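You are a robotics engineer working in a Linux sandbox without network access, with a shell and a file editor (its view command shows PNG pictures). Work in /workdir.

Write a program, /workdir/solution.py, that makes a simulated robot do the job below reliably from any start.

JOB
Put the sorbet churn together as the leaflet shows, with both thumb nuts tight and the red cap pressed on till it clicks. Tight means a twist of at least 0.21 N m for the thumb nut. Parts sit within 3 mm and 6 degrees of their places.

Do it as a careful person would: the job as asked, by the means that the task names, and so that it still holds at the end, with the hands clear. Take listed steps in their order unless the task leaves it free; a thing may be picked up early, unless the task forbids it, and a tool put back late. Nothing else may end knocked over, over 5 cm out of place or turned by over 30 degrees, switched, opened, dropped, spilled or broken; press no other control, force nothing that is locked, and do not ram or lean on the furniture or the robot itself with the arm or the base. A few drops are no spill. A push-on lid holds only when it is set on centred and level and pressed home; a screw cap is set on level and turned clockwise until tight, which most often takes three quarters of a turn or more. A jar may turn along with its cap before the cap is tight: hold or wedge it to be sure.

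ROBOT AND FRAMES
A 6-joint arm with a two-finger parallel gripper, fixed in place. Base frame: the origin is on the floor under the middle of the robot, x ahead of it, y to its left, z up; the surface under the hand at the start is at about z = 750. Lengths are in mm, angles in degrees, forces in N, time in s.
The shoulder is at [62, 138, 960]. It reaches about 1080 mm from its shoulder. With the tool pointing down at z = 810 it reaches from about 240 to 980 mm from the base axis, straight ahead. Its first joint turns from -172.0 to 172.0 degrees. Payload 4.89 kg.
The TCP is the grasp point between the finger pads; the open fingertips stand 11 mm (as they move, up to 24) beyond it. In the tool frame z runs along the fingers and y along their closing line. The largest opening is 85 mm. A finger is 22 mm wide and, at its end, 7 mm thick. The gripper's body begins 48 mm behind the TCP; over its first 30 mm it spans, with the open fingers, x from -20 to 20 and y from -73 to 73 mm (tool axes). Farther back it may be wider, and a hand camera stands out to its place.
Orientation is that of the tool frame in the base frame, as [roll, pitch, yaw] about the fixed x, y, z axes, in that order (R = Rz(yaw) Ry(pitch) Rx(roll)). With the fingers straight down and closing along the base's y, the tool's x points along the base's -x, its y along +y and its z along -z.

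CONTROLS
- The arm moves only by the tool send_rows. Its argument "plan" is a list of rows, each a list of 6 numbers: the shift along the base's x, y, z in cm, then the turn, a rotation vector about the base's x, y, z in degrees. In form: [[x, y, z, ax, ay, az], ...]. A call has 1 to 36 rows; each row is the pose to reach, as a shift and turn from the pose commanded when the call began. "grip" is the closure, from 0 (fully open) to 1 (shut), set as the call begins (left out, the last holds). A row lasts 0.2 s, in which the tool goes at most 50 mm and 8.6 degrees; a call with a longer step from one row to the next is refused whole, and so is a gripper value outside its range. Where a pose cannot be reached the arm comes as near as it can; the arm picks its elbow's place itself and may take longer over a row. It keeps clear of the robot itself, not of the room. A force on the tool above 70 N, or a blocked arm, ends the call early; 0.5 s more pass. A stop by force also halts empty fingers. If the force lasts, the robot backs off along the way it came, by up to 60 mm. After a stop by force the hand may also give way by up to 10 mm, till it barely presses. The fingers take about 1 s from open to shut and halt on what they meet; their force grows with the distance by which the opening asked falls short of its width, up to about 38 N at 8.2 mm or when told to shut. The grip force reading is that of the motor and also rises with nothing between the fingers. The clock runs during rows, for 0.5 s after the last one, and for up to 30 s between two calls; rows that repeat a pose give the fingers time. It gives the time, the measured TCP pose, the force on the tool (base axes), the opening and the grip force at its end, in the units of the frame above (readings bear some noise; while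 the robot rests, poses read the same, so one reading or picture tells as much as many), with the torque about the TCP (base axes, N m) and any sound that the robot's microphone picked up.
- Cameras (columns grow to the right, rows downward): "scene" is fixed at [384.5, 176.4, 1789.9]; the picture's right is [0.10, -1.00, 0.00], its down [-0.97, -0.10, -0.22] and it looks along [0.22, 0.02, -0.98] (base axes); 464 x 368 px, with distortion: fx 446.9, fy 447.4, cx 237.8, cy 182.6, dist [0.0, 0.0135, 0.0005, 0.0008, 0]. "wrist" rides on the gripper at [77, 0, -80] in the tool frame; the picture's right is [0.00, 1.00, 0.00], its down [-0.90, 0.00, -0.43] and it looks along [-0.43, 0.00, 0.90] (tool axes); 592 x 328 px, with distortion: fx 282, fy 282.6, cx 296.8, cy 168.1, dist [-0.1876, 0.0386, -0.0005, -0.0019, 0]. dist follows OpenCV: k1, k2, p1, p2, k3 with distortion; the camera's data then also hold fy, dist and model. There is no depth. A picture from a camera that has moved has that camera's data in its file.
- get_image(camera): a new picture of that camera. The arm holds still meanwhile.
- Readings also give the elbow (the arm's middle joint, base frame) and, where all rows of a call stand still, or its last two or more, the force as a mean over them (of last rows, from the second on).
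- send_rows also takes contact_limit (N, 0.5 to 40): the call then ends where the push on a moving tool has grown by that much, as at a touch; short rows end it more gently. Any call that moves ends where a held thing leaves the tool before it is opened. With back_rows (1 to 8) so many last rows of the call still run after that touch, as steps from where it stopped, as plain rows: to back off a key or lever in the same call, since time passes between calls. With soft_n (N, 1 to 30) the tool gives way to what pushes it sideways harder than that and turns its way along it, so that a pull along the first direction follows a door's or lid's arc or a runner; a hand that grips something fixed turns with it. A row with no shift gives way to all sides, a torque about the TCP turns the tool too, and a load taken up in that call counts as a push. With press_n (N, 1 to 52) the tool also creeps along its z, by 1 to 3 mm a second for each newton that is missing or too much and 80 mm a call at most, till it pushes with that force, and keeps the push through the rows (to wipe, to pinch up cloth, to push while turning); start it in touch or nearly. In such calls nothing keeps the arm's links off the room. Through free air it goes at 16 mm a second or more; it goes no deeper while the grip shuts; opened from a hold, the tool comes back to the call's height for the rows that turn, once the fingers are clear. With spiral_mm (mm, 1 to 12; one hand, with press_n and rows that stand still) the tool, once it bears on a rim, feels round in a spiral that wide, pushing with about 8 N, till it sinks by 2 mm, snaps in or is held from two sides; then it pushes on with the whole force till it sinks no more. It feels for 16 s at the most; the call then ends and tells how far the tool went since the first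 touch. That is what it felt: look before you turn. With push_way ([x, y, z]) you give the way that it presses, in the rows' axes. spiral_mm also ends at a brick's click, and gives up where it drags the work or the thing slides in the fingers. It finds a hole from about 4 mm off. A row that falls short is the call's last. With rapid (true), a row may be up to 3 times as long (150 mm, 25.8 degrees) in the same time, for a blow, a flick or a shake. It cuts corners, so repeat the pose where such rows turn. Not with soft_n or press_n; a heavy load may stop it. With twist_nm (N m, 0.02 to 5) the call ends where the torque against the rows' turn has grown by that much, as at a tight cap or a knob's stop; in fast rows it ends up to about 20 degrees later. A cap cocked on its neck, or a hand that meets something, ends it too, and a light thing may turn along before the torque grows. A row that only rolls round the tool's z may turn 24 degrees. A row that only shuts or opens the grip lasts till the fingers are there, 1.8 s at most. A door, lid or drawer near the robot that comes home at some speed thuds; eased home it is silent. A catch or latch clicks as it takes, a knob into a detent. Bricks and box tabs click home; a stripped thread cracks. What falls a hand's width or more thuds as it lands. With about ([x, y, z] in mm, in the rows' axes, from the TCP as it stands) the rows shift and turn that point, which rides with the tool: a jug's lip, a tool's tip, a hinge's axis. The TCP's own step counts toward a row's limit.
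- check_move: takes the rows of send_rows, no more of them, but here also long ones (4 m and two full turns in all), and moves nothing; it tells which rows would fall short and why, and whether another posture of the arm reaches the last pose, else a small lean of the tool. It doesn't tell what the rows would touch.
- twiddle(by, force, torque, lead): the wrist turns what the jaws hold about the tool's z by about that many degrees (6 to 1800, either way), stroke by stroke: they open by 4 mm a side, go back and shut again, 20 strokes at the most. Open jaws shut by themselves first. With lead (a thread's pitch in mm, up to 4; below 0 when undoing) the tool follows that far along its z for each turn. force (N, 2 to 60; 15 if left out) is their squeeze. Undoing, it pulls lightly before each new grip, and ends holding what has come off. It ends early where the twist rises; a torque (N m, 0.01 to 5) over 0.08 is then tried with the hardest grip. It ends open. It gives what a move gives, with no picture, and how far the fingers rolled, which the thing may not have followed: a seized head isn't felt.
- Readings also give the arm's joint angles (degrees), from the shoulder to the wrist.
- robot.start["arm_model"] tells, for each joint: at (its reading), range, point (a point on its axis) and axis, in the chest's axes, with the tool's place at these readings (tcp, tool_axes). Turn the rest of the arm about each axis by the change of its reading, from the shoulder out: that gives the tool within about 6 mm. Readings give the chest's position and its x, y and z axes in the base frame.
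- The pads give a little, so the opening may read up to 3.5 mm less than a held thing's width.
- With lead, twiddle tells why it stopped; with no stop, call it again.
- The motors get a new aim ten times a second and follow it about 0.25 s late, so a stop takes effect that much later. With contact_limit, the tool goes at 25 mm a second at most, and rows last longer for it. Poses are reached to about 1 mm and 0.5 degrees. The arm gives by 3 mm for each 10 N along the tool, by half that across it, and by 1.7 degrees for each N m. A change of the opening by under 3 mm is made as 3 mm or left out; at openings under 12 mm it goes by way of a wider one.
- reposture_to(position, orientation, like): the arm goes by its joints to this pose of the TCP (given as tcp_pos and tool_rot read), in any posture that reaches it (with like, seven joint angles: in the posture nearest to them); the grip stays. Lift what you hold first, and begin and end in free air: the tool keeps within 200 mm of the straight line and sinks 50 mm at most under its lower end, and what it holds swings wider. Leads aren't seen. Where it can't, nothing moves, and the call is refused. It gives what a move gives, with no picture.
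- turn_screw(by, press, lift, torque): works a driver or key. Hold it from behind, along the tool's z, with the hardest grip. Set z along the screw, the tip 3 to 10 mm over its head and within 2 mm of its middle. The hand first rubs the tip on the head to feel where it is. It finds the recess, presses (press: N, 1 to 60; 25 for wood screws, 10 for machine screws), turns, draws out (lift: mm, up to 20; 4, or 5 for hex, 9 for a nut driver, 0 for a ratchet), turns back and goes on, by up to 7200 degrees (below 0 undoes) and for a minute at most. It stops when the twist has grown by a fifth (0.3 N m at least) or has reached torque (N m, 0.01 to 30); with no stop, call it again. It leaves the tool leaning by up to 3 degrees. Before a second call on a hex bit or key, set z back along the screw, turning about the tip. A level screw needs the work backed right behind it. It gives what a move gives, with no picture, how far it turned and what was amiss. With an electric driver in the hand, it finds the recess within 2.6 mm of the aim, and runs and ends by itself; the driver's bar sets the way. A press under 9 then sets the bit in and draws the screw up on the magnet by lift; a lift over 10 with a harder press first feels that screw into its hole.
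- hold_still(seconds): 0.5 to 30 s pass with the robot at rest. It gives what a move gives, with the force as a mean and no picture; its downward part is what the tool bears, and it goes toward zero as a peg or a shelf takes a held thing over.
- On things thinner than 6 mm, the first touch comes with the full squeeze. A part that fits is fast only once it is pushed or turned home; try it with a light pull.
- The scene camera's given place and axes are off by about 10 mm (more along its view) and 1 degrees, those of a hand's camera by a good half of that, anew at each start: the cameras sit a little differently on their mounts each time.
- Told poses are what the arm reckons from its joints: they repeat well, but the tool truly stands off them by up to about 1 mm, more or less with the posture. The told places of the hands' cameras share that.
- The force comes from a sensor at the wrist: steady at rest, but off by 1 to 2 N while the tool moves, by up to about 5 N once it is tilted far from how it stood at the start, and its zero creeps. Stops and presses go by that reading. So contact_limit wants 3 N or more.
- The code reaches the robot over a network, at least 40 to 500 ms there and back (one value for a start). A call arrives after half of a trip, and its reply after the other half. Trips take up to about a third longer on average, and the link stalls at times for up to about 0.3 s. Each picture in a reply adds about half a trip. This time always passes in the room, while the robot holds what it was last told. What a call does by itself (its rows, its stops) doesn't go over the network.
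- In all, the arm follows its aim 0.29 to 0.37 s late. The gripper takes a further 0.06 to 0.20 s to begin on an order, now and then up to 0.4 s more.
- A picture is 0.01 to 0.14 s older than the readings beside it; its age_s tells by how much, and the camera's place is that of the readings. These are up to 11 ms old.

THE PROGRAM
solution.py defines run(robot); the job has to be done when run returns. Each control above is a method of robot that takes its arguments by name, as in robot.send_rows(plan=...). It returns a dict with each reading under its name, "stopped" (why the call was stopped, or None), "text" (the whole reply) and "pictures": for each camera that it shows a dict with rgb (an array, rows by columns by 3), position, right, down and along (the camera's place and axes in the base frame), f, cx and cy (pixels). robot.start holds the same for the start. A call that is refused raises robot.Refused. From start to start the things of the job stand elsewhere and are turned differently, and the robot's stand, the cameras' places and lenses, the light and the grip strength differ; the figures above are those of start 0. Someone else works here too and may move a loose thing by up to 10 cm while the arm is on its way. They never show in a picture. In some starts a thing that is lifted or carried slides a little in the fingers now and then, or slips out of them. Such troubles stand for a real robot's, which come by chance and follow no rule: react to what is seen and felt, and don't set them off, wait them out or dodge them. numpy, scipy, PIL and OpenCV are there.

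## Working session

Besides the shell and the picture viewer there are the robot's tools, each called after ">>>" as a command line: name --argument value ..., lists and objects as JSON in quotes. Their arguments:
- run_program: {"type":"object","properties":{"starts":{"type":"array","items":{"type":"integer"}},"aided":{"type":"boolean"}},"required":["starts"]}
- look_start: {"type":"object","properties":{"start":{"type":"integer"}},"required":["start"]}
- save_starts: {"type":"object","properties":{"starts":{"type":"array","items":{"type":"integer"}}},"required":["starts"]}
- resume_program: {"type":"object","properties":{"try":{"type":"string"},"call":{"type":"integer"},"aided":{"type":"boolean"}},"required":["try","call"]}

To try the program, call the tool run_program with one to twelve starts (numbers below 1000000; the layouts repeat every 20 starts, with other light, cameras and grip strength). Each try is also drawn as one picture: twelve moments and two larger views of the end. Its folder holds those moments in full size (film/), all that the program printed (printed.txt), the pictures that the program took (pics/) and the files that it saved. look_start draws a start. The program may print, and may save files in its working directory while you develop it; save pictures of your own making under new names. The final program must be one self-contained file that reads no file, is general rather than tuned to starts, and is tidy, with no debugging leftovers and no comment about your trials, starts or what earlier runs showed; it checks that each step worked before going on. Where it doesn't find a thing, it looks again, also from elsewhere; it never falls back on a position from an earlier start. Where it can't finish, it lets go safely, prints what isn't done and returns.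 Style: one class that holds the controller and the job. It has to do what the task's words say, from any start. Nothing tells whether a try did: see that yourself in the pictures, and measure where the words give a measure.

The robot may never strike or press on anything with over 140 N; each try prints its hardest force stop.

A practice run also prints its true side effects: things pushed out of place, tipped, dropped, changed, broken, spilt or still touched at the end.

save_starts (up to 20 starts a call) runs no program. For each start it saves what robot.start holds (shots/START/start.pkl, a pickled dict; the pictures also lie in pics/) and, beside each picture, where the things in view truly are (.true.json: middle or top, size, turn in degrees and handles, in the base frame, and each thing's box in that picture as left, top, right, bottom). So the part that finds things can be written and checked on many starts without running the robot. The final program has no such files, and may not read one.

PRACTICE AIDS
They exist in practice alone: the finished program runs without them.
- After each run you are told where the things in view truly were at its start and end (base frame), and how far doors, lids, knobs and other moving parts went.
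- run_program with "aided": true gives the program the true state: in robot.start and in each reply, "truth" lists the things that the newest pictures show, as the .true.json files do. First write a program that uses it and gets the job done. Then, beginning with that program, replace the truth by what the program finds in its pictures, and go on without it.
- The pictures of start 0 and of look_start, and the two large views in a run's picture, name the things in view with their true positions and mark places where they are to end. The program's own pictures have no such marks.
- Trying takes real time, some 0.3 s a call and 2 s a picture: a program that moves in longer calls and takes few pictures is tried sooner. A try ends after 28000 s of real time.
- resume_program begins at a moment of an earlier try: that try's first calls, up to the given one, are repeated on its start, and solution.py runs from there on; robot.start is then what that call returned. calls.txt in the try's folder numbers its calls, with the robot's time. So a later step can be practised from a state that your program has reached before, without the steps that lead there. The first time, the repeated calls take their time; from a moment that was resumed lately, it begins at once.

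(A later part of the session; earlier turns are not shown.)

```bash
cd /workdir/dev && ./lg 026_start6 '^#40 ' '^#45' 170; ./lg 026_start6 '^#50 ' '^#53' 170; grep -E 'whole|fallen dasher v' ../runs/026_start6/log.txt | cut -c1-130 | head -30; echo; ./lg 026_start1 'LAID dasher' 'hard to get' 150 | grep -v -E '^fit[0-9]+ (large|small|nut|cap|crank|lid|bridge|whole|pail|dasher)' | tail -32
```

```text
fit94 whole v[41] 747.9 567.7 843.0 -0.0 0.0 150.3 d=-0.2,0.4,0,0,0,0.0 s=0.71
fit95 whole v[41] 747.6 567.8 843.5 -0.0 0.1 150.3 d=0.2,0.1,-0.2,-0.1,-0.1,-0.0 s=0.81
#42 6r[0,0,20.0]  p=745.1,569.3,867.0 r=179.7,-45.0,-29.7 F=-2.9,2.3,-0.8 T=-0.17,-0.19,-0.08 w=79.4
== set_down
#43 20r[14.3,-207.5,133.6,80.3,-12.6,-72.4]  p=759.6,361.3,1000.4 r=-152.4,25.0,-121.7 F=-1.6,2.1,0.5 T=-0.34,0.11,-0.25 w=79.4
#44 18r[-131.0,-113.4,-182.8,58.5,5.1,-42.1]  p=628.3,248.7,817.7 r=140.8,37.7,153.6 F=-1.4,2.2,3.1 T=-0.48,0.48,-0.34 w=78.8
fit96 whole v[45] 632.3 250.5 815.0 -0.0 0.1 -26.5 d=0.2,-0.1,0.7,0,-0.1,-0.0 s=0.37
fit97 whole v[45] 632.2 250.6 815.3 -0.0 -1.3 -26.7 d=0.1,0,0.2,0,0.1,-0.2 s=0.47
SLID fallen canister -0.9 0.7 1.9 0.6 1.3 -0.2
#46 4r[0,0,-13.9,0.6,1.3,0.2]  p=627.9,248.4,805.4 r=140.4,37.0,154.0 F=-2.7,3.1,7.6 T=-0.35,0.13,-0.25 w=78.8
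#47 18r[0,0,-20.0] cl4 p=627.8,248.1,792.0 r=140.4,37.0,154.1 F=-2.8,1.6,7.0 T=-0.43,0.46,-0.35 w=78.8 STOP13 changed by as much as was asked; the commanded pose now lies
== let_go
#48 2r[0,0,0] {'grip': 0.0} p=627.8,248.2,792.1 r=140.7,36.5,153.7 F=-2.0,1.6,4.4 T=-0.41,0.28,-0.34 w=85.0
#50 9r[-31.1,-16.4,28.1]  p=597.6,232.1,820.2 r=140.7,36.5,153.7 F=-0.8,1.8,4.5 T=-0.40,0.35,-0.29 w=85.0
LAID canister 675.0 250.3 750.0 0.0 0.0 -179.5
#51 18r[-255.3,67.2,220.0,-29.0,42.6,11.7]  p=341.7,298.8,1040.2 r=-180.0,0.3,179.7 F=0.0,0.7,0.0 T=-0.09,0.01,0.02 w=85.0
== fit_part canister pail
== pick canister
#52 2r[0,0,0] {'grip': 0.0} p=341.7,298.8,1040.2 r=-180.0,0.3,179.7 F=0.0,0.9,0.0 T=-0.12,0.01,0.01 w=85.0
#54 20r[406.7,268.6,-137.1,0.1,0.1,30.1]  p=748.7,567.6,902.5 r=179.8,0,-150.2 F=-0.3,0.5,0.3 T=-0.07,-0.04,0.01 w=85.0
fit98 canister v[55] 748.7 567.6 750.0 0.0 0.0 0.0 d=0.2,-0.1,0,0,0,0.0 s=0.02
>> Trying again: the canister is not where it was.
== look_again canister
#56 20r[-160.6,-571.5,172.9,0,0,-23.8]  p=587.8,-3.7,1075.8 r=-180.0,0.2,-173.6 F=0.4,0.6,0.8 T=-0.09,0.06,0.01 w=85.0
#57 7r[-117.9,-56.1,-31.0,0,0,-6.2]  p=469.9,-60.1,1045.1 r=-179.8,-0.1,-179.8 F=0.3,1.1,-0.1 T=-0.15,0.05,0.01 w=85.0
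#59 12r[10.0,310.0,0]  p=479.6,250.3,1044.9 r=-179.9,0,-179.8 F=-0.1,0.5,0.0 T=-0.06,-0.01,0.00 w=85.0
#61 12r[-40.0,310.0,0,0,0,10.0]  p=439.4,559.8,1045.0 r=180.0,0,-170.1 F=-0.1,0.6,0.4 T=-0.08,-0.01,0.01 w=85.0
#63 8r[200.0,-40.0,0,0,0,20.0]  p=640.0,520.1,1044.6 r=-179.8,0.1,-150.2 F=-0.6,1.2,-0.3 T=-0.17,-0.09,0.01 w=85.0
#65 10r[90.0,-190.0,0,0,0,60.0]  p=730.0,330.1,1045.0 r=179.8,-0.2,-89.9 F=-0.7,0.9,-0.1 T=-0.13,-0.09,0.00 w=85.0
#67 14r[-30.0,-130.0,0,0,0,-90.0]  p=700.0,200.0,1045.3 r=179.9,-0.1,-179.9 F=0.1,0.7,0.9 T=-0.09,0.02,0.00 w=85.0
#69 14r[60.0,-50.0,0,0,0,-90.0]  p=760.2,149.8,1045.2 r=179.9,-0.2,90.0 F=-0.3,1.3,-0.3 T=-0.19,-0.04,0.01 w=85.0
#71 14r[-60.0,-210.0,0,0,0,90.0]  p=699.9,-59.7,1044.8 r=179.9,0.1,179.9 F=-0.4,0.5,0.1 T=-0.07,-0.05,0.01 w=85.0
fit99 bridge v[68, 70, 72] 575.0 293.0 750.0 0.0 0.0 84.4 d=0.1,0.1,0,0,0,0.1 s=0.69
fit100 bridge v[68, 70, 72] 575.0 292.9 750.0 0.0 0.0 -95.6 d=0,0,0,0,0,-0.0 s=0.76
fit101 lid v[68, 70, 72] 633.9 576.7 750.0 0.0 0.0 0.0 d=-0.1,-0.1,0,0,0,0.0 s=0.83
fit102 large gear v[68, 70, 72] 567.7 78.2 750.0 0.0 0.0 26.0 d=-0.1,-0.2,0,0,0,-0.2 s=0.76
fit103 large gear v[68, 70, 72] 567.7 78.2 750.0 0.0 0.0 41.0 d=0,0,0,0,0,-0.0 s=0.76
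fit104 large gear v[68, 70, 72] 567.7 78.2 750.0 0.0 0.0 56.0 d=0,0,0,0,0,-0.0 s=0.75
fit105 large gear v[68, 70, 72] 567.7 78.2 750.0 0.0 0.0 71.0 d=0,0,0,0,0,-0.0 s=0.74
fit106 large gear v[68, 70, 72] 567.7 78.2 750.0 0.0 0.0 86.0 d=0,0,0,0,0,-0.0 s=0.75
fit107 large gear v[68, 70, 72] 567.7 78.2 750.0 0.0 0.0 101.0 d=0,0,0,0,0,-0.0 s=0.76
fit108 crank v[68, 70, 72] 712.1 74.0 750.0 0.0 0.0 -5.6 d=0.1,0.2,0,0,0,0.0 s=0.71
fit109 cap v[68, 70, 72] 817.3 324.3 750.0 0.0 0.0 0.0 d=-0.4,0.2,0,0,0,0.0 s=0.73
fit110 canister v[68, 70, 72] 748.8 567.7 750.0 0.0 0.0 0.0 d=0.3,0.1,0,0,0,0.0 s=0.06
fit111 dasher v[68, 70, 72] 724.3 686.2 750.0 0.0 0.0 80.2 d=-0.4,0.3,0,0,0,0.5 s=0.65
fit112 nut v[68, 70, 72] 834.9 113.1 750.0 0.0 0.0 26.9 d=0.0,0.4,0,0,0,0.8 s=0.83
fit113 nut v[68, 70, 72] 646.4 105.2 750.0 0.0 0.0 22.7 d=0.1,0.2,0,0,0,-0.7 s=0.83
fit114 small gear v[68, 70, 72] 838.1 469.0 750.0 0.0 0.0 7.6 d=-0.2,-0.6,0,0,0,-0.1 s=0.49
fit115 small gear v[68, 70, 72] 838.2 469.0 750.0 0.0 0.0 37.5 d=0.1,0,0,0,0,-0.1 s=0.44
fit116 small gear v[68, 70, 72] 838.4 468.7 750.0 0.0 0.0 67.6 d=0.2,-0.3,0,0,0,-0.0 s=0.43
fit117 whole v[68, 70, 72] 703.2 372.2 750.0 0.0 0.0 95.4 d=0.9,-1.0,0,0,0,0.1 s=0.26
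fit118 whole v[68, 70, 72] 718.7 375.3 750.0 0.0 0.0 105.8 d=-0.3,0.3,0,0,0,0.3 s=0.72
fit119 whole v[68, 70, 72] 700.3 367.9 750.0 0.0 0.0 118.7 d=0.3,-0.1,0,0,0,0.3 s=0.27
fit120 whole v[68, 70, 72] 733.8 380.9 750.0 0.0 0.0 116.2 d=-0.2,-1.1,0,0,0,-0.8 s=0.27
fit121 canister v[68, 70, 72] 562.9 85.3 750.0 0.0 0.0 0.0 d=-3.1,0.3,0,0,0,0.0 s=0.12
fit122 canister v[68, 70, 72] 659.3 243.6 750.0 0.0 0.0 0.0 d=0.3,-0.4,0,0,0,0.0 s=0.17
fit123 canister v[68, 70, 72] 635.9 484.4 750.0 0.0 0.0 0.0 d=0.9,0.4,0,0,0,0.0 s=0.07
fit124 fallen canister v[68, 70, 72] 668.6 245.9 750.0 0.0 0.0 -0.3 d=-0.4,-0.1,0,0,0,-0.3 s=0.63
fit125 fallen canister v[68, 70, 72] 669.7 230.8 750.0 0.0 0.0 172.1 d=-0.3,2.8,0,0,0,1.0 s=0.20
fit126 fallen canister v[68, 70, 72] 687.9 245.7 750.0 0.0 0.0 -0.2 d=1.9,5.7,0,0,0,6.3 s=0.30
fit127 fallen canister v[68, 70, 72] 668.6 245.9 750.0 0.0 0.0 -0.3 d=0,0,0,0,0,-0.0 s=0.63
MOUTH 668.6 245.9 750.0 0.0 0.0 179.7
== stand_up fallen canister
== pick fallen canister
#73 2r[0,0,0] {'grip': 0.0} p=699.9,-59.7,1044.7 r=179.9,0.1,179.9 F=-0.3,0.6,0.0 T=-0.08,-0.04,0.00 w=85.0
#75 15r[-151.8,306.5,-166.5,-0.1,-45.0,-0.3]  p=547.7,246.2,878.9 r=179.7,44.9,179.5 F=-2.0,2.5,3.3 T=-0.24,0.11,-0.29 w=85.0
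fit128 fallen canister v[76] 671.4 246.0 750.0 0.0 0.0 179.9 d=0.8,0,0,0,0,0.1 s=0.64
MOUTH 671.4 246.0 750.0 0.0 0.0 179.9
fit129 fallen canister v[76] 671.5 246.0 750.0 0.0 0.0 179.9 d=0.1,0,0,0,0,0.0 s=0.64
MOUTH 671.5 246.0 750.0 0.0 0.0 179.9
#77 4r[55.9,-0.4,-53.0,0,0,0.1]  p=603.9,246.2,825.6 r=179.8,44.9,179.5 F=-2.5,2.2,2.7 T=-0.22,0.01,-0.27 w=85.0
fit130 fallen canister v[78] 671.3 246.7 750.0 0.0 0.0 -179.7 d=-0.2,-0.2,0,0,0,0.4 s=0.71
MOUTH 671.3 246.7 750.0 0.0 0.0 -179.7
fit131 fallen canister v[76, 78] 671.3 246.2 750.0 0.0 0.0 179.7 d=0,-0.5,0,0,0,-0.6 s=0.67
MOUTH 671.3 246.2 750.0 0.0 0.0 179.7
#79 2r[-0.2,0.5,0,0,0,-0.2]  p=604.0,246.9,825.3 r=179.8,44.9,179.6 F=-2.4,2.1,2.9 T=-0.21,0.04,-0.26 w=85.0
#80 17r[31.8,-0.2,-31.8] cl6 p=635.8,246.5,793.6 r=179.7,44.9,179.5 F=-2.7,2.1,2.5 T=-0.23,-0.04,-0.25 w=85.0
#81 2r[0,0,0] {'grip': 0.18} p=635.8,246.5,793.6 r=179.8,44.9,179.6 F=-3.1,2.1,2.9 T=-0.24,0.10,-0.24 w=78.8
fit132 whole v[83] 639.7 246.4 789.8 -0.0 -0.0 -0.8 d=0.0,-0.1,0,0,0,-0.3 s=0.73
fit133 whole v[83] 639.8 246.4 789.6 -0.0 -0.1 -0.2 d=0.2,-0.1,-0.2,0,-0.1,0.3 s=0.76
#84 6r[0,0,20.0]  p=636.0,246.7,813.4 r=179.8,44.8,179.5 F=-2.2,2.8,0.4 T=-0.28,0.10,-0.34 w=78.8
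== set_down
#85 20r[-127.4,-54.5,136.5,48.3,46.5,-40.9]  p=508.2,192.0,950.2 r=158.3,-17.2,127.3 F=0.4,0.4,0.1 T=-0.18,0.13,-0.02 w=78.8
#86 14r[141.6,54.5,-89.6,20.3,26.2,-25.4]  p=649.8,246.1,860.4 r=179.3,-45.1,89.9 F=1.4,-0.8,1.9 T=-0.36,0.16,0.11 w=78.8
fit134 whole v[87] 649.9 250.1 856.4 0.1 0.1 -90.2 d=0.0,0.2,-0.2,0,0,-0.0 s=0.84
fit135 whole v[87] 649.9 250.1 856.4 0.1 0.1 -90.2 d=0.0,0.2,-0.2,0,0,0.0 s=0.84
#88 4r[0,-0.2,-12.8]  p=649.9,246.4,848.0 r=179.3,-45.1,89.9 F=1.3,-0.6,1.8 T=-0.37,0.14,0.10 w=78.8
#89 18r[0,0,-20.0] cl4 p=650.4,246.3,835.5 r=179.5,-45.1,89.7 F=1.0,-0.9,4.0 T=-0.28,0.20,0.07 w=78.8 STOP14 changed by as much as was asked; the commanded pose now lies 
== let_go
#90 2r[0,0,0] {'grip': 0.0} p=650.4,246.3,835.6 r=179.5,-45.1,89.7 F=1.2,-0.9,3.7 T=-0.31,0.14,0.09 w=85.0
#92 9r[-0.4,-31.9,31.8]  p=649.9,214.5,867.3 r=179.5,-45.1,89.7 F=0.7,-0.3,4.4 T=-0.44,0.10,0.03 w=85.0
== pick canister
#93 2r[0,0,0] {'grip': 0.0} p=649.9,214.6,867.2 r=179.5,-45.1,89.7 F=0.6,-0.3,4.4 T=-0.43,0.09,0.02 w=85.0
#95 20r[1.0,35.7,95.8,-32.1,-40.5,98.6]  p=650.3,250.5,963.4 r=-180.0,0,-165.8 F=-0.6,0.7,-0.7 T=-0.09,-0.09,0.00 w=85.0
fit136 canister v[96] 650.9 249.6 750.0 0.0 0.0 89.5 d=0.4,-0.4,0,0,0,0.0 s=0.71
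fit137 canister v[96] 650.9 249.6 750.0 0.0 0.0 89.5 d=0.0,0,0,0,0,0.0 s=0.71
#97 4r[0.4,-0.4,-75.0]  p=651.0,249.6,888.3 r=-180.0,0,-165.8 F=-0.4,0.5,0.5 T=-0.08,-0.06,0.02 w=85.0
fit138 canister v[98] 651.1 249.9 750.0 0.0 0.0 89.5 d=0.2,0.3,0,0,0,0.0 s=0.80
fit139 canister v[96, 98] 651.0 249.8 750.0 0.0 0.0 89.5 d=-0.1,-0.1,0,0,0,0.0 s=0.77
#99 2r[0.1,0.2,0]  p=651.0,249.6,888.5 r=-180.0,0,-165.8 F=-0.2,0.3,0.7 T=-0.05,-0.04,0.02 w=85.0
#100 17r[0,0,-45.0] cl6 p=651.1,249.6,843.2 r=-180.0,0,-165.8 F=-0.1,0.8,0.3 T=-0.11,-0.02,0.02 w=85.0
#101 2r[0,0,0] {'grip': 0.18} p=651.1,249.7,843.3 r=180.0,0,-165.4 F=0.2,0.7,0.9 T=-0.08,0.00,0.05 w=79.4
fit140 whole v[103] 651.1 249.7 837.9 0.0 0.0 14.6 d=0.0,0,0,0,0,0.0 s=0.79
fit141 whole v[103] 651.1 249.7 838.0 -0.0 -0.0 14.6 d=0,0,0.1,0,0,0.0 s=0.79
#104 6r[0,0,20.0]  p=650.7,249.6,863.0 r=180.0,0,-165.4 F=-0.2,1.1,-2.8 T=-0.16,-0.03,0.00 w=79.4
== bring pail
#105 14r[120.6,140.5,160.3,0,0,1.4]  p=770.9,390.2,1023.4 r=179.9,-0.1,-164.2 F=-0.8,0,-1.4 T=0.00,-0.11,0.01 w=79.4
fit142 whole v[106] 770.9 390.2 1018.0 0.0 0.1 15.8 d=0,0,0,0,0,0.0 s=0.67
fit143 whole v[106] 770.9 390.2 1018.0 0.0 0.1 15.8 d=0,0,0.1,0,0,0.0 s=0.67
fit144 whole v[106] 718.8 375.7 750.0 0.0 0.0 105.9 d=0.2,0.4,0,0,0,0.2 s=0.81
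fit145 pail v[106] 718.8 375.7 750.0 0.0 0.0 105.9 d=0.0,0,0,0,0,0.0 s=0.81
#107 4r[-52.7,-14.7,-8.0,0,0,0.2]  p=718.8,375.4,1015.6 r=179.9,0,-164.2 F=-0.3,1.4,-2.1 T=-0.20,-0.04,0.02 w=79.4
== insert
fit146 whole v[108] 718.8 375.4 1010.2 -0.0 0.1 15.8 d=0,0,0,0,0,0.0 s=0.79
fit147 whole v[108] 718.8 375.4 1010.2 -0.0 0.1 15.8 d=0,0,0,0,0,0.0 s=0.79
#109 2r[0,0,-9.0]  p=718.9,375.7,1006.4 r=179.9,-0.1,-164.2 F=-0.4,1.0,-1.4 T=-0.14,-0.07,0.01 w=79.4
#110 20r[0,0,-23.9] cl4 p=718.7,376.2,982.5 r=179.9,-0.1,-164.2 F=-1.1,0.7,-1.5 T=-0.11,-0.16,0.02 w=79.4
#111 20r[0,0,-23.9] cl4 p=718.8,375.9,958.6 r=179.9,0,-164.2 F=-0.3,0.6,-1.6 T=-0.09,-0.04,0.01 w=79.4
#112 20r[0,0,-23.9] cl4 p=718.9,376.5,934.3 r=179.9,-0.1,-164.2 F=-0.3,1.1,-1.4 T=-0.15,-0.04,0.02 w=79.4
#113 20r[0,0,-23.9] cl4 p=719.5,376.2,910.5 r=179.9,-0.1,-164.2 F=-0.5,0.6,-1.8 T=-0.09,-0.07,0.02 w=79.4
#114 20r[0,0,-23.9] cl4 p=718.9,376.1,886.7 r=179.9,0,-164.2 F=-0.1,1.1,-1.9 T=-0.16,-0.01,0.02 w=79.4
#115 20r[0,0,-23.9] cl4 p=719.3,376.3,863.4 r=179.9,-0.1,-164.2 F=-0.5,1.2,-1.9 T=-0.18,-0.08,0.02 w=79.4
#116 9r[0,0,-9.6] cl4 p=719.4,375.7,857.2 r=-180.0,0,-164.2 F=-0.4,0.6,-1.8 T=-0.08,-0.05,0.02 w=79.4 STOP8 changed by as much as was asked; the commanded pose now lies o
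HEIGHT canister 0.5,-0.1,-0.1,-0.1,0,-0.2
== let_go
#117 2r[0,0,0] {'grip': 0.0} p=719.4,375.7,857.3 r=179.9,-0.1,-164.2 F=-0.4,0.7,0.2 T=-0.10,-0.06,0.01 w=85.0
#119 9r[0,-0.1,45.0]  p=719.2,375.5,902.2 r=179.9,-0.1,-164.2 F=-0.5,0.9,-0.2 T=-0.11,-0.07,0.00 w=85.0
== check_seated canister
#120 2r[0,0,0] {'grip': 0.0} p=719.2,375.5,902.1 r=179.9,-0.1,-164.2 F=-0.5,1.0,-0.3 T=-0.13,-0.07,0.00 w=85.0
#122 3r[0,0,0]  p=719.2,375.5,902.1 r=179.9,-0.1,-164.2 F=-0.4,1.0,-0.1 T=-0.13,-0.06,0.00 w=85.0
fit148 canister v[123] 719.3 375.5 764.1 0.0 0.0 90.7 d=-0.1,-0.1,0.1,0,0,0.0 s=0.90
== pick dasher
#124 2r[0,0,0] {'grip': 0.72} p=719.2,375.5,902.1 r=179.9,-0.1,-163.9 F=-0.2,0.9,-0.2 T=-0.12,-0.03,-0.01 w=24.1
#126 20r[-37.1,241.7,73.0,-38.4,-11.2,111.9]  p=681.6,617.5,975.0 r=-160.4,-28.2,-53.1 F=-1.9,2.0,1.1 T=-0.19,-0.17,-0.12 w=24.1
#127 9r[-53.1,85.4,-11.8,-22.5,-6.3,31.0]  p=628.8,702.6,963.4 r=-180.0,-44.9,-10.0 F=-2.5,2.7,2.3 T=-0.22,-0.04,-0.25 w=24.1
fit149 dasher v[128] 724.4 686.4 750.0 0.0 0.0 80.4 d=-0.9,0.3,0,0,0,0.2 s=0.72
fit150 dasher v[128] 724.4 686.4 750.0 0.0 0.0 80.4 d=0,0,0,0,0,0.0 s=0.72
#129 4r[52.3,-8.9,-53.0,0,0,0.2]  p=681.2,693.8,910.2 r=-180.0,-44.8,-9.6 F=-2.8,2.7,2.7 T=-0.22,-0.02,-0.24 w=24.1
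fit151 dasher v[130] 724.2 686.3 750.0 0.0 0.0 80.5 d=-0.2,-0.1,0,0,0,0.1 s=0.66
fit152 dasher v[128, 130] 724.3 686.3 750.0 0.0 0.0 80.5 d=0.0,0,0,0,0,-0.1 s=0.69
#131 2r[-0.1,-0.1,0,0,0,0.1]  p=681.1,693.9,910.3 r=-180.0,-44.8,-9.6 F=-3.0,2.8,2.6 T=-0.23,-0.05,-0.24 w=24.1
#132 17r[31.4,-5.3,-31.8] cl6 p=712.1,688.7,878.3 r=-180.0,-44.8,-9.6 F=-2.6,2.7,2.5 T=-0.23,-0.03,-0.24 w=23.4
#133 2r[0,0,0] {'grip': 1.0} p=712.0,688.7,878.4 r=-180.0,-44.8,-9.6 F=-2.5,2.4,2.6 T=-0.21,-0.01,-0.25 w=10.1
fit153 whole v[135] 723.7 686.6 866.3 -0.1 0.1 170.4 d=-0.2,-0.1,0,0,0,0.0 s=0.73
fit154 whole v[135] 723.8 686.7 866.3 -0.1 0.0 170.4 d=-0.1,0,0,0,0,0.0 s=0.73
#136 6r[0,0,20.0]  p=712.0,688.8,898.4 r=-180.0,-44.8,-9.6 F=-2.0,2.7,1.3 T=-0.23,0.03,-0.26 w=10.1
== set_down
#137 20r[-72.4,-368.9,139.0,58.7,23.4,-60.3]  p=639.9,319.8,1038.0 r=-157.8,11.4,-83.8 F=-0.2,1.8,0.4 T=-0.35,0.07,-0.12 w=10.1
#138 20r[-7.4,-137.9,-110.9,68.6,37.3,-68.0]  p=632.3,181.7,926.1 r=125.8,29.8,165.2 F=-0.1,0.9,4.5 T=-0.69,0.45,-0.12 w=10.1
#139 6r[31.3,36.5,-116.3,0.5,-0.3,-0.2]  p=663.5,218.2,810.1 r=125.1,30.3,164.5 F=-0.1,0.8,5.0 T=-0.73,0.48,-0.12 w=10.1
fit155 whole v[140] 672.0 230.3 801.6 -0.0 -0.1 -15.6 d=0.0,0,0,0,0.1,-0.1 s=0.61
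fit156 whole v[140] 672.0 230.3 801.7 0.0 -0.0 -15.7 d=0.0,0,0,0.1,0.2,-0.2 s=0.61
#141 4r[0,0,-13.1,0,-0.1,0.1]  p=663.3,218.5,797.1 r=125.1,30.3,164.5 F=-0.1,1.2,4.6 T=-0.72,0.48,-0.15 w=10.1
#142 18r[0,0,-20.0] cl4 p=663.6,217.7,784.2 r=124.8,30.5,164.4 F=-0.6,0.9,6.2 T=-0.65,0.35,-0.17 w=10.1 STOP14 changed by as much as was asked; the commanded pose now lie
== let_go
#143 2r[0,0,0] {'grip': 0.72} p=663.6,217.7,784.2 r=124.9,30.0,164.4 F=-0.3,1.3,6.2 T=-0.73,0.42,-0.17 w=24.1
#145 9r[-22.2,-32.1,22.4]  p=641.8,186.2,806.1 r=124.9,30.1,164.9 F=-0.6,1.0,5.1 T=-0.61,0.33,-0.19 w=24.1
LAID dasher 725.1 249.4 750.0 0.0 0.0 -160.1
#146 17r[-299.8,113.0,233.5,-49.4,34.5,-0.9]  p=342.0,298.6,1040.1 r=-179.9,0.2,179.9 F=-0.4,1.3,-0.1 T=-0.17,-0.06,0.01 w=24.1
== fit_part dasher pail
== pick dasher
#147 2r[0,0,0] {'grip': 0.72} p=342.0,298.5,1040.1 r=-179.9,0.2,179.9 F=-0.4,1.3,-0.4 T=-0.17,-0.07,0.02 w=24.1
#149 20r[376.4,352.2,-44.1,13.2,11.0,-99.1]  p=717.7,650.9,995.8 r=180.0,-14.7,80.1 F=-0.1,1.5,1.1 T=-0.24,-0.02,0.00 w=24.1
fit157 dasher v[151] 724.4 686.2 750.0 0.0 0.0 80.0 d=0.1,0,0,0,0,-0.1 s=0.02
>> Trying again: the dasher is not where it was.
== look_again dasher
#152 20r[-56.9,-589.7,102.8,-14.2,-11.5,67.5]  p=661.3,61.3,1098.6 r=175.5,1.6,148.7 F=-0.7,1.7,0.8 T=-0.24,-0.09,-0.02 w=24.1
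#153 11r[-191.3,-121.5,-53.8,-3.8,2.8,31.2]  p=470.1,-60.1,1045.0 r=179.9,0.2,180.0 F=0.1,1.6,0.5 T=-0.24,0.00,0.02 w=24.1
#155 12r[10.0,310.0,0]  p=480.1,250.5,1045.1 r=-179.9,-0.1,-180.0 F=0.0,1.2,0.2 T=-0.17,-0.01,0.02 w=24.1
#157 12r[-40.0,310.0,0,0,0,10.0]  p=439.5,559.8,1044.7 r=179.8,0,-170.1 F=0.0,1.3,0.5 T=-0.17,-0.01,0.03 w=24.1
#159 8r[200.0,-40.0,0,0,0,20.0]  p=640.1,520.0,1044.8 r=179.9,-0.1,-149.9 F=-0.5,1.0,-0.1 T=-0.13,-0.08,0.01 w=24.1
#161 10r[90.0,-190.0,0,0,0,60.0]  p=729.9,330.0,1045.1 r=179.9,0,-89.9 F=-0.4,1.7,0.1 T=-0.24,-0.06,0.01 w=24.1
< truncated lines 173-226 >
...,0,0,0,0.0 s=0.71
fit190 lid v[190, 192, 194] 633.9 576.7 750.0 0.0 0.0 0.0 d=0.0,0.1,0,0,0,0.0 s=0.82
fit191 large gear v[190, 192, 194] 567.9 78.1 750.0 0.0 0.0 26.1 d=0.0,0.1,0,0,0,0.0 s=0.75
fit192 large gear v[190, 192, 194] 567.9 78.1 750.0 0.0 0.0 41.1 d=0,0,0,0,0,-0.0 s=0.75
fit193 large gear v[190, 192, 194] 567.9 78.1 750.0 0.0 0.0 56.1 d=0,0,0,0,0,-0.0 s=0.74
fit194 large gear v[190, 192, 194] 567.9 78.1 750.0 0.0 0.0 71.1 d=0,0,0,0,0,-0.0 s=0.73
fit195 large gear v[190, 192, 194] 567.9 78.1 750.0 0.0 0.0 86.1 d=0,0,0,0,0,-0.0 s=0.74
fit196 large gear v[190, 192, 194] 567.9 78.1 750.0 0.0 0.0 101.1 d=0,0,0,0,0,0.0 s=0.75
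fit197 crank v[190, 192, 194] 712.1 74.1 750.0 0.0 0.0 -5.5 d=-0.1,0.1,0,0,0,0.2 s=0.74
fit198 cap v[190, 192, 194] 817.5 324.3 750.0 0.0 0.0 0.0 d=0.3,0.3,0,0,0,0.0 s=0.58
fit199 fallen dasher v[190, 192, 194] 724.0 248.6 750.0 0.0 0.0 -158.5 d=0.2,0.5,0,0,0,1.8 s=0.07
fit200 nut v[190, 192, 194] 834.9 113.2 750.0 0.0 0.0 28.6 d=0,0.1,0,0,0,0.7 s=0.81
fit201 nut v[190, 192, 194] 646.5 105.1 750.0 0.0 0.0 21.1 d=0.0,0,0,0,0,-0.8 s=0.82
fit202 small gear v[190, 192, 194] 838.0 468.6 750.0 0.0 0.0 6.2 d=0.1,0.1,0,0,0,-0.8 s=0.53
fit203 small gear v[190, 192, 194] 838.0 468.6 750.0 0.0 0.0 36.1 d=0,0,0,0,0,-0.1 s=0.46
fit204 small gear v[190, 192, 194] 838.1 468.5 750.0 0.0 0.0 66.3 d=0.1,-0.1,0,0,0,0.1 s=0.44
fit205 whole v[190, 192, 194] 718.8 375.3 750.0 0.0 0.0 105.7 d=0.1,0.1,0,0,0,-0.0 s=0.80
fit206 dasher v[190, 192, 194] 800.4 269.4 750.0 0.0 0.0 19.0 d=0.4,0.4,0,0,0,-0.1 s=0.29
fit207 dasher v[190, 192, 194] 780.8 260.1 750.0 0.0 0.0 20.7 d=-0.2,0.1,0,0,0,1.6 s=0.28
fit208 dasher v[190, 192, 194] 792.8 293.9 750.0 0.0 0.0 18.4 d=-1.2,-0.1,0,0,0,0.3 s=0.18
== close_views
#195 13r[100.4,329.4,-64.0,0,0,18.6]  p=800.6,269.9,981.4 r=-179.9,-0.1,-161.4 F=-0.6,0.6,-0.1 T=-0.09,-0.08,0.01 w=24.1
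fit209 dasher v[196] 800.3 268.8 750.0 0.0 0.0 18.8 d=-0.1,-0.6,0,0,0,-0.2 s=0.41
== close_views
#197 3r[-19.6,-9.4,0,0,0,-0.2]  p=780.5,260.8,980.9 r=-180.0,-0.1,-161.4 F=-0.8,1.3,-0.1 T=-0.17,-0.12,0.01 w=24.1
fit210 dasher v[198] 784.3 263.6 750.0 0.0 0.0 20.1 d=0.5,0.6,0,0,0,1.3 s=0.42
fit211 fallen dasher v[190, 192, 194] 805.4 269.3 750.0 0.0 0.0 -161.1 d=0.4,0.3,0,0,0,0.3 s=0.67
fit212 fallen dasher v[190, 192, 194] 828.8 277.4 750.0 0.0 0.0 -161.1 d=-0.2,0.4,0,0,0,0.2 s=0.49
fit213 fallen dasher v[190, 192, 194] 786.1 262.4 750.0 0.0 0.0 -160.8 d=1.1,0.4,0,0,0,-0.6 s=0.32
fit214 fallen dasher v[190, 192, 194] 805.4 269.3 750.0 0.0 0.0 -161.1 d=0.0,0,0,0,0,0.0 s=0.67
== stand_up fallen dasher
== pick fallen dasher
#199 2r[0,0,0] {'grip': 0.72} p=780.5,260.8,980.9 r=-180.0,-0.1,-161.4 F=-0.8,1.3,0.0 T=-0.19,-0.11,0.02 w=24.1
#201 11r[-109.7,-36.8,-107.3,14.4,-42.6,0.5]  p=670.8,223.2,873.6 r=-179.8,44.7,-160.9 F=-1.4,2.0,3.0 T=-0.30,0.15,-0.27 w=24.1
fit215 fallen dasher v[202] 806.4 269.6 750.0 0.0 0.0 -161.3 d=-2.0,-0.7,0,0,0,-0.2 s=0.67
fit216 fallen dasher v[202] 806.2 269.5 750.0 0.0 0.0 -161.3 d=-1.2,-0.1,0,0,0,-0.0 s=0.68
#203 4r[50.9,17.7,-53.0,0,0,-0.2]  p=722.3,241.3,820.9 r=-179.8,44.7,-160.9 F=-1.5,2.3,3.9 T=-0.37,0.20,-0.30 w=24.1
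fit217 fallen dasher v[204] 806.7 270.0 750.0 0.0 0.0 -161.1 d=-1.5,-0.5,0,0,0,0.2 s=0.71
fit218 fallen dasher v[202, 204] 806.2 269.8 750.0 0.0 0.0 -161.2 d=-0.5,-0.3,0,0,0,-0.1 s=0.70
#205 2r[0.1,0.1,0,0,0,0.1]  p=722.2,241.2,820.9 r=-179.8,44.7,-160.9 F=-1.3,2.4,3.9 T=-0.38,0.22,-0.31 w=24.1
#206 17r[30.1,10.3,-31.8] cl6 p=752.6,251.5,789.2 r=-179.8,44.7,-160.9 F=-1.7,2.4,3.9 T=-0.38,0.20,-0.31 w=24.1
#207 2r[0,0,0] {'grip': 1.0} p=752.6,251.5,789.2 r=-179.8,44.7,-160.9 F=-1.6,2.4,4.2 T=-0.40,0.21,-0.32 w=10.1
fit219 whole v[209] 764.1 255.4 777.0 -0.0 -0.0 19.3 d=0.1,0,0,0,0,0.3 s=0.72
fit220 whole v[209] 764.0 255.3 777.0 -0.0 0.3 19.3 d=0,0,0,-0.1,0.3,0.3 s=0.66
#210 6r[0,0,20.0]  p=752.4,251.6,808.8 r=179.8,45.1,-161.2 F=-1.9,2.0,1.5 T=-0.31,0.12,-0.31 w=10.1
== set_down
#211 20r[-80.0,-56.9,198.2,29.1,79.6,-48.1]  p=672.3,194.5,1007.4 r=168.0,-36.0,139.0 F=1.4,-1.1,0.4 T=-0.01,0.13,0.06 w=10.1
#212 10r[134.7,45.2,-115.3,1.0,13.0,-7.1]  p=806.9,239.6,891.5 r=-179.7,-45.2,124.0 F=1.4,-1.7,1.4 T=-0.08,0.02,0.04 w=10.1
fit221 whole v[213] 800.1 249.5 879.4 -0.1 0.2 -55.9 d=0.1,-0.1,0,0.2,0.2,0.0 s=0.68
fit222 whole v[213] 800.0 249.6 878.7 -0.1 0.3 -55.9 d=0.0,0,0,0.3,0.2,0.0 s=0.67
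#214 4r[-0.1,0.1,-12.9,-0.2,-0.2,0]  p=806.8,239.8,878.9 r=-179.7,-45.2,124.0 F=1.7,-1.5,1.7 T=-0.12,0.04,0.08 w=10.1
#215 18r[0,0,-20.0] cl4 p=807.1,239.9,866.8 r=-179.8,-45.2,124.1 F=1.6,-1.3,3.1 T=-0.08,0.02,0.08 w=10.1 STOP14 changed by as much as was asked; the commanded pose now li
== let_go
#216 2r[0,0,0] {'grip': 0.72} p=807.1,239.9,866.8 r=-179.8,-45.2,124.1 F=1.6,-1.4,2.6 T=-0.11,0.04,0.08 w=24.1
#218 9r[17.9,-26.3,31.8]  p=824.8,214.1,898.0 r=-179.8,-45.2,124.1 F=1.2,-1.3,1.9 T=-0.06,0.05,0.04 w=24.1
== pick dasher
#219 2r[0,0,0] {'grip': 0.72} p=824.7,214.2,898.1 r=-179.8,-45.2,124.1 F=1.2,-1.1,1.9 T=-0.09,0.06,0.06 w=24.1
#221 14r[-24.8,37.0,99.5,-20.4,-42.4,56.9]  p=799.9,250.4,998.1 r=179.9,0.1,-175.9 F=-0.1,1.7,-0.3 T=-0.25,-0.02,0.01 w=24.1
fit223 dasher v[222] 800.8 249.8 750.0 0.0 0.0 169.0 d=-0.2,0.4,0,0,0,-0.1 s=0.75
fit224 dasher v[222] 800.8 249.8 750.0 0.0 0.0 169.0 d=0,0,0,0,0,0.0 s=0.75
#223 4r[0.8,-0.6,-75.0,0,0,-0.1]  p=800.3,250.3,922.9 r=179.9,0,-175.9 F=-0.6,0.8,0.3 T=-0.12,-0.09,0.02 w=24.1
fit225 dasher v[224] 800.6 249.9 750.0 0.0 0.0 169.1 d=-0.2,0.1,0,0,0,0.0 s=0.69
fit226 dasher v[222, 224] 800.7 249.9 750.0 0.0 0.0 169.0 d=0.1,0,0,0,0,-0.0 s=0.73
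#225 2r[-0.1,0.1,0]  p=800.4,250.2,923.0 r=179.9,0,-175.9 F=-0.7,0.8,0.2 T=-0.10,-0.11,0.02 w=24.1
#226 3r[0.1,-0.2,0]  p=800.4,249.7,922.4 r=179.9,0,-175.9 F=-0.7,1.5,0.2 T=-0.21,-0.10,0.02 w=24.1
#227 16r[0,0,-45.0] cl6 p=800.7,249.6,877.9 r=179.9,0,-175.9 F=-0.7,1.2,0.4 T=-0.16,-0.09,0.02 w=24.1
#228 2r[0,0,0] {'grip': 1.0} p=800.7,249.6,877.9 r=179.9,0,-175.9 F=-0.5,1.3,0.3 T=-0.18,-0.07,0.02 w=10.1
fit227 whole v[230] 800.7 249.5 860.8 -0.0 -0.0 4.1 d=0.0,-0.1,0,0,0,-0.0 s=0.72
fit228 whole v[230] 800.0 249.5 861.1 -0.0 -1.0 4.1 d=0.1,0,0.3,0,0.5,0.1 s=0.74
#231 6r[0,0,20.0]  p=800.4,249.7,897.8 r=179.9,0,-175.9 F=-0.5,1.0,-1.3 T=-0.14,-0.08,0.01 w=10.1
== bring pail
#232 11r[-34.6,153.6,159.8,0.1,0,26.7]  p=766.4,403.4,1057.3 r=179.7,0.1,-149.4 F=-0.8,0.9,-1.3 T=-0.14,-0.13,0.01 w=10.1
fit229 whole v[233] 766.5 403.5 1040.1 0.1 -0.2 30.6 d=0.0,0,-0.1,0.1,-0.1,0.0 s=0.74
fit230 whole v[233] 765.7 403.1 1040.7 0.1 -1.1 30.6 d=0.0,0,-0.3,-0.3,0.5,0.0 s=0.73
fit231 whole v[233] 719.0 375.4 750.0 0.0 0.0 105.9 d=0.1,0.2,0,0,0,0.2 s=0.89
fit232 pail v[233] 718.9 375.4 750.0 0.0 0.0 105.9 d=0,0,0,0,0,0.0 s=0.84
#234 4r[-47.2,-27.9,-7.9,-0.1,0.1,0.2]  p=718.7,375.8,1049.7 r=179.7,0,-148.9 F=-0.6,1.5,-1.2 T=-0.21,-0.09,0.02 w=10.1
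== insert
fit233 whole v[235] 718.7 375.9 1032.5 0.2 -0.1 31.1 d=0.0,0,-0.1,0,0,-0.0 s=0.74
fit234 whole v[235] 718.7 375.9 1032.4 0.2 -0.1 31.1 d=0.1,0,-0.2,0,0,-0.0 s=0.73
#236 2r[0,0,-8.9]  p=718.8,375.7,1040.8 r=179.7,0,-148.9 F=-0.7,1.2,-0.9 T=-0.18,-0.11,0.03 w=10.1
#237 3r[0.1,-0.1,0.1,-0.1,0,-0.1]  p=719.6,375.8,1040.9 r=-179.9,-0.3,-148.9 F=-0.2,1.1,-0.7 T=-0.16,-0.04,0.02 w=10.1
#238 3r[-0.2,-0.1,0,0.1,0,0]  p=718.9,375.5,1040.7 r=-179.9,-0.3,-148.9 F=0.0,1.1,-1.1 T=-0.16,-0.01,0.02 w=10.1
#239 20r[0,0,-23.9] cl4 p=719.3,375.6,1016.9 r=-179.9,-0.3,-148.9 F=-0.6,1.1,-0.7 T=-0.16,-0.09,0.03 w=10.1
#240 20r[0,0,-23.9] cl4 p=718.9,375.6,993.1 r=-179.9,-0.3,-148.9 F=-0.7,0.7,-0.6 T=-0.11,-0.10,0.02 w=10.1
#241 20r[0,0,-23.9] cl4 p=719.2,375.3,969.1 r=-179.9,-0.3,-148.9 F=-0.9,1.0,-0.8 T=-0.15,-0.12,0.02 w=10.1
#242 20r[0,0,-23.9] cl4 p=718.4,375.4,945.4 r=-179.9,-0.3,-148.9 F=-0.7,0.4,-1.1 T=-0.06,-0.10,0.04 w=10.1
#243 20r[0,0,-23.9] cl4 p=718.6,375.6,921.4 r=-179.9,-0.3,-148.9 F=-0.2,1.7,-0.9 T=-0.25,-0.03,0.03 w=10.1
#244 20r[0,0,-23.9] cl4 p=718.6,375.5,897.7 r=-179.9,-0.3,-148.9 F=-0.3,0.9,-1.1 T=-0.13,-0.06,0.02 w=10.1
#245 6r[0,0,-6.0] cl4 p=718.6,375.2,896.2 r=-179.8,-0.2,-148.9 F=-0.3,0.8,0.4 T=-0.11,-0.08,0.04 w=10.1 STOP5 changed by as much as was asked; the commanded pose now lies
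HEIGHT dasher -0.2,-0.8,0.7,-0.3,-0.1,0.1
== let_go
#246 2r[0,0,0] {'grip': 0.72} p=718.6,375.2,896.2 r=-179.8,-0.2,-148.9 F=-0.1,1.1,0.2 T=-0.15,-0.04,0.03 w=24.1
#248 9r[0.1,0,45.0]  p=718.5,375.4,940.9 r=-179.8,-0.2,-148.9 F=-0.8,1.1,-0.2 T=-0.16,-0.13,0.01 w=24.1
== check_seated dasher
#249 2r[0,0,0] {'grip': 0.0} p=718.5,375.4,940.9 r=-179.8,-0.2,-148.9 F=-0.8,1.2,-0.2 T=-0.18,-0.13,0.01 w=84.7
#251 3r[0,0,0]  p=718.5,375.4,940.9 r=-179.8,-0.2,-148.9 F=-0.9,1.1,-0.1 T=-0.17,-0.14,0.01 w=84.7
fit235 dasher v[252] 718.0 374.6 767.1 0.0 0.0 -164.2 d=-0.7,0,-0.4,0,0,-0.2 s=0.53
>> Not done: test over. Not fitted: bridge, lid, large gear, crank, cap, nut, nut, small gear.
== leave
#253 14r[-377.1,-76.2,98.9,-0.1,-0.2,-31.0]  p=341.5,299.0,1039.6 r=-180.0,0,-179.8 F=0.0,1.3,-0.2 T=-0.19,-0.01,0.03 w=84.7
RSS 247 cpu 148
#50 9r[-31.1,-16.4,28.1]  p=597.6,232.1,820.2 r=140.7,36.5,153.7 F=-0.8,1.8,4.5 T=-0.40,0.35,-0.29 w=85.0
LAID canister 675.0 250.3 750.0 0.0 0.0 -179.5
#51 18r[-255.3,67.2,220.0,-29.0,42.6,11.7]  p=341.7,298.8,1040.2 r=-180.0,0.3,179.7 F=0.0,0.7,0.0 T=-0.09,0.01,0.02 w=85.0
== fit_part canister pail
== pick canister
#52 2r[0,0,0] {'grip': 0.0} p=341.7,298.8,1040.2 r=-180.0,0.3,179.7 F=0.0,0.9,0.0 T=-0.12,0.01,0.01 w=85.0
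fit94 whole v[41] 747.9 567.7 843.0 -0.0 0.0 150.3 d=-0.2,0.4,0.0,0.0,0.0,0.0 s=0.71
fit95 whole v[41] 747.6 567.8 843.5 -0.0 0.1 150.3 d=0.2,0.1,-0.2,-0.1,-0.1,-0.0 s=0.81
fit96 whole v[45] 632.3 250.5 815.0 -0.0 0.1 -26.5 d=0.2,-0.1,0.7,-0.0,-0.1,-0.0 s=0.37
fit97 whole v[45] 632.2 250.6 815.3 -0.0 -1.3 -26.7 d=0.1,-0.0,0.2,0.0,0.1,-0.2 s=0.47
fit117 whole v[68, 70, 72] 703.2 372.2 750.0 0.0 0.0 95.4 d=0.9,-1.0,0.0,0.0,0.0,0.1 s=0.26
fit118 whole v[68, 70, 72] 718.7 375.3 750.0 0.0 0.0 105.8 d=-0.3,0.3,0.0,0.0,0.0,0.3 s=0.72
fit119 whole v[68, 70, 72] 700.3 367.9 750.0 0.0 0.0 118.7 d=0.3,-0.1,0.0,0.0,0.0,0.3 s=0.27
fit120 whole v[68, 70, 72] 733.8 380.9 750.0 0.0 0.0 116.2 d=-0.2,-1.1,0.0,0.0,0.0,-0.8 s=0.27
fit132 whole v[83] 639.7 246.4 789.8 -0.0 -0.0 -0.8 d=0.0,-0.1,0.0,0.0,-0.0,-0.3 s=0.73
fit133 whole v[83] 639.8 246.4 789.6 -0.0 -0.1 -0.2 d=0.2,-0.1,-0.2,-0.0,-0.1,0.3 s=0.76
fit134 whole v[87] 649.9 250.1 856.4 0.1 0.1 -90.2 d=0.0,0.2,-0.2,-0.0,0.0,-0.0 s=0.84
fit135 whole v[87] 649.9 250.1 856.4 0.1 0.1 -90.2 d=0.0,0.2,-0.2,0.0,-0.0,0.0 s=0.84
fit140 whole v[103] 651.1 249.7 837.9 0.0 0.0 14.6 d=0.0,0.0,-0.0,0.0,0.0,0.0 s=0.79
fit141 whole v[103] 651.1 249.7 838.0 -0.0 -0.0 14.6 d=-0.0,0.0,0.1,-0.0,-0.0,0.0 s=0.79
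fit142 whole v[106] 770.9 390.2 1018.0 0.0 0.1 15.8 d=-0.0,-0.0,0.0,-0.0,0.0,0.0 s=0.67
fit143 whole v[106] 770.9 390.2 1018.0 0.0 0.1 15.8 d=-0.0,-0.0,0.1,-0.0,0.0,0.0 s=0.67
fit144 whole v[106] 718.8 375.7 750.0 0.0 0.0 105.9 d=0.2,0.4,0.0,0.0,0.0,0.2 s=0.81
fit146 whole v[108] 718.8 375.4 1010.2 -0.0 0.1 15.8 d=-0.0,-0.0,0.0,-0.0,0.0,0.0 s=0.79
fit147 whole v[108] 718.8 375.4 1010.2 -0.0 0.1 15.8 d=-0.0,-0.0,0.0,-0.0,0.0,0.0 s=0.79
fit153 whole v[135] 723.7 686.6 866.3 -0.1 0.1 170.4 d=-0.2,-0.1,-0.0,-0.0,-0.0,0.0 s=0.73
fit154 whole v[135] 723.8 686.7 866.3 -0.1 0.0 170.4 d=-0.1,-0.0,0.0,0.0,0.0,0.0 s=0.73
fit155 whole v[140] 672.0 230.3 801.6 -0.0 -0.1 -15.6 d=0.0,-0.0,0.0,0.0,0.1,-0.1 s=0.61
fit156 whole v[140] 672.0 230.3 801.7 0.0 -0.0 -15.7 d=0.0,-0.0,0.0,0.1,0.2,-0.2 s=0.61
fit175 whole v[164, 166, 168] 718.8 375.2 750.0 0.0 0.0 105.7 d=-0.1,-0.5,0.0,0.0,0.0,-0.3 s=0.79
fit181 fallen dasher v[164, 166, 168] 723.5 248.1 750.0 0.0 0.0 -160.0 d=-0.5,0.1,0.0,0.0,0.0,0.3 s=0.66
fit182 fallen dasher v[164, 166, 168] 746.9 256.4 750.0 0.0 0.0 -160.6 d=-0.1,0.4,0.0,0.0,0.0,0.2 s=0.49
fit183 fallen dasher v[164, 166, 168] 706.1 241.5 750.0 0.0 0.0 -159.9 d=0.1,0.5,0.0,0.0,0.0,0.4 s=0.35
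fit184 fallen dasher v[164, 166, 168] 723.5 248.1 750.0 0.0 0.0 -160.0 d=-0.0,-0.0,0.0,0.0,0.0,-0.0 s=0.66
fit185 fallen dasher v[176] 723.7 248.1 750.0 0.0 0.0 -160.3 d=0.2,0.1,0.0,0.0,0.0,-0.3 s=0.70
fit186 fallen dasher v[176] 723.8 248.2 750.0 0.0 0.0 -160.3 d=0.0,0.0,0.0,0.0,0.0,-0.0 s=0.70

#192 8r[200.0,-40.0,0,0,0,20.0]  p=640.5,519.7,1045.1 r=180.0,0.1,-150.1 F=-0.2,1.1,-0.4 T=-0.15,-0.02,-0.01 w=24.0
#194 10r[90.0,-190.0,0,0,0,60.0]  p=729.9,329.8,1044.5 r=179.8,0,-90.2 F=-0.3,1.3,-0.3 T=-0.17,-0.04,-0.02 w=24.0
#196 14r[-30.0,-130.0,0,0,0,-90.0]  p=700.0,200.5,1045.1 r=180.0,-0.1,180.0 F=0.4,1.3,-0.4 T=-0.16,0.06,-0.01 w=24.0
#198 14r[60.0,-50.0,0,0,0,-90.0]  p=759.9,149.9,1045.0 r=180.0,0.1,89.9 F=0.1,1.2,-0.5 T=-0.16,0.03,-0.02 w=24.0
#200 14r[-60.0,-210.0,0,0,0,90.0]  p=699.9,-60.5,1044.7 r=179.8,0.1,-179.9 F=0.0,1.0,0.4 T=-0.12,0.01,-0.01 w=24.0
fit183 fallen dasher v[197, 199, 201] 700.1 400.5 750.0 0.0 0.0 91.9 d=0.1,-0.5,0,0,0,0.4 s=0.75
fit184 fallen dasher v[197, 199, 201] 700.9 375.5 750.0 0.0 0.0 91.8 d=-0.1,-0.5,0,0,0,-0.5 s=0.54
fit185 fallen dasher v[197, 199, 201] 699.5 420.4 750.0 0.0 0.0 91.8 d=0.5,0.4,0,0,0,-1.3 s=0.40
fit186 fallen dasher v[197, 199, 201] 700.1 400.5 750.0 0.0 0.0 91.9 d=0,0,0,0,0,0.0 s=0.75
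== stand_up fallen dasher
== pick fallen dasher
== pick fallen dasher
#202 2r[0,0,0] {'grip': 0.72} p=699.9,-60.5,1044.7 r=179.8,0.1,-179.9 F=-0.4,1.0,0.2 T=-0.13,-0.04,-0.01 w=24.0
#204 19r[-1.1,496.5,-136.6,0,0,91.9]  p=698.9,436.6,908.0 r=179.9,-0.1,-88.5 F=0.4,1.3,-0.9 T=-0.17,0.06,0.00 w=24.0
fit187 fallen dasher v[205] 700.1 400.6 750.0 0.0 0.0 91.7 d=0,0.1,0,0,0,-0.1 s=0.62
fit188 fallen dasher v[205] 700.1 400.6 750.0 0.0 0.0 91.7 d=0,0,0,0,0,-0.0 s=0.62
#206 4r[0.1,0.1,-75.0,0,0,-0.2]  p=699.1,436.7,833.0 r=179.9,-0.1,-88.5 F=0.0,1.3,-0.2 T=-0.17,0.01,0.00 w=24.0
fit189 fallen dasher v[207] 700.1 400.7 750.0 0.0 0.0 91.9 d=-0.1,0.1,0,0,0,0.2 s=0.46
fit190 fallen dasher v[205, 207] 700.1 400.7 750.0 0.0 0.0 91.8 d=0.0,0,0,0,0,-0.1 s=0.56
#208 2r[-0.1,0.1,0,0,0,0.1]  p=699.1,436.7,833.1 r=179.9,-0.1,-88.5 F=0.1,1.1,-0.1 T=-0.15,0.00,0.00 w=24.0
#209 17r[0,0,-45.0] cl6 p=699.2,436.6,787.9 r=179.9,-0.1,-88.5 F=0.0,1.1,-0.4 T=-0.16,-0.01,-0.01 w=24.0
#210 2r[0,0,0] {'grip': 1.0} p=699.3,436.6,788.1 r=179.9,-0.1,-88.0 F=0.5,1.7,0.2 T=-0.24,0.07,-0.01 w=9.6
#213 6r[0,0,20.0]  p=699.3,436.7,807.9 r=179.9,0,-88.0 F=0.3,0.7,-1.8 T=-0.04,0.04,-0.04 w=9.6
== set_down
#214 3r[-0.1,-0.8,4.7,-0.1,0.1,0.1]  p=698.7,435.8,812.8 r=179.9,0,-88.0 F=0.1,1.1,-1.8 T=-0.11,0.01,-0.02 w=9.6
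#216 4r[0,-0.1,-12.8,-0.2,0,0.1]  p=698.7,436.1,800.7 r=179.9,0,-88.0 F=0.4,1.1,-0.8 T=-0.10,0.05,0.00 w=9.6
#217 18r[0,0,-20.0] cl4 p=698.6,435.9,788.0 r=179.9,-0.1,-88.0 F=-0.2,1.4,0.3 T=-0.20,-0.01,0.01 w=9.6 STOP14 changed by as much as was asked; the com
== let_go
#218 2r[0,0,0] {'grip': 0.72} p=698.6,435.8,788.0 r=179.9,-0.1,-88.0 F=0.1,1.0,-0.1 T=-0.15,0.00,0.01 w=23.6
#220 9r[0.1,0.3,45.0]  p=698.6,435.5,832.7 r=179.9,-0.1,-88.0 F=0.3,1.0,-0.7 T=-0.13,0.05,-0.03 w=23.6
== pick fallen dasher
>> Trying again: the fallen dasher is hard to get at.
```

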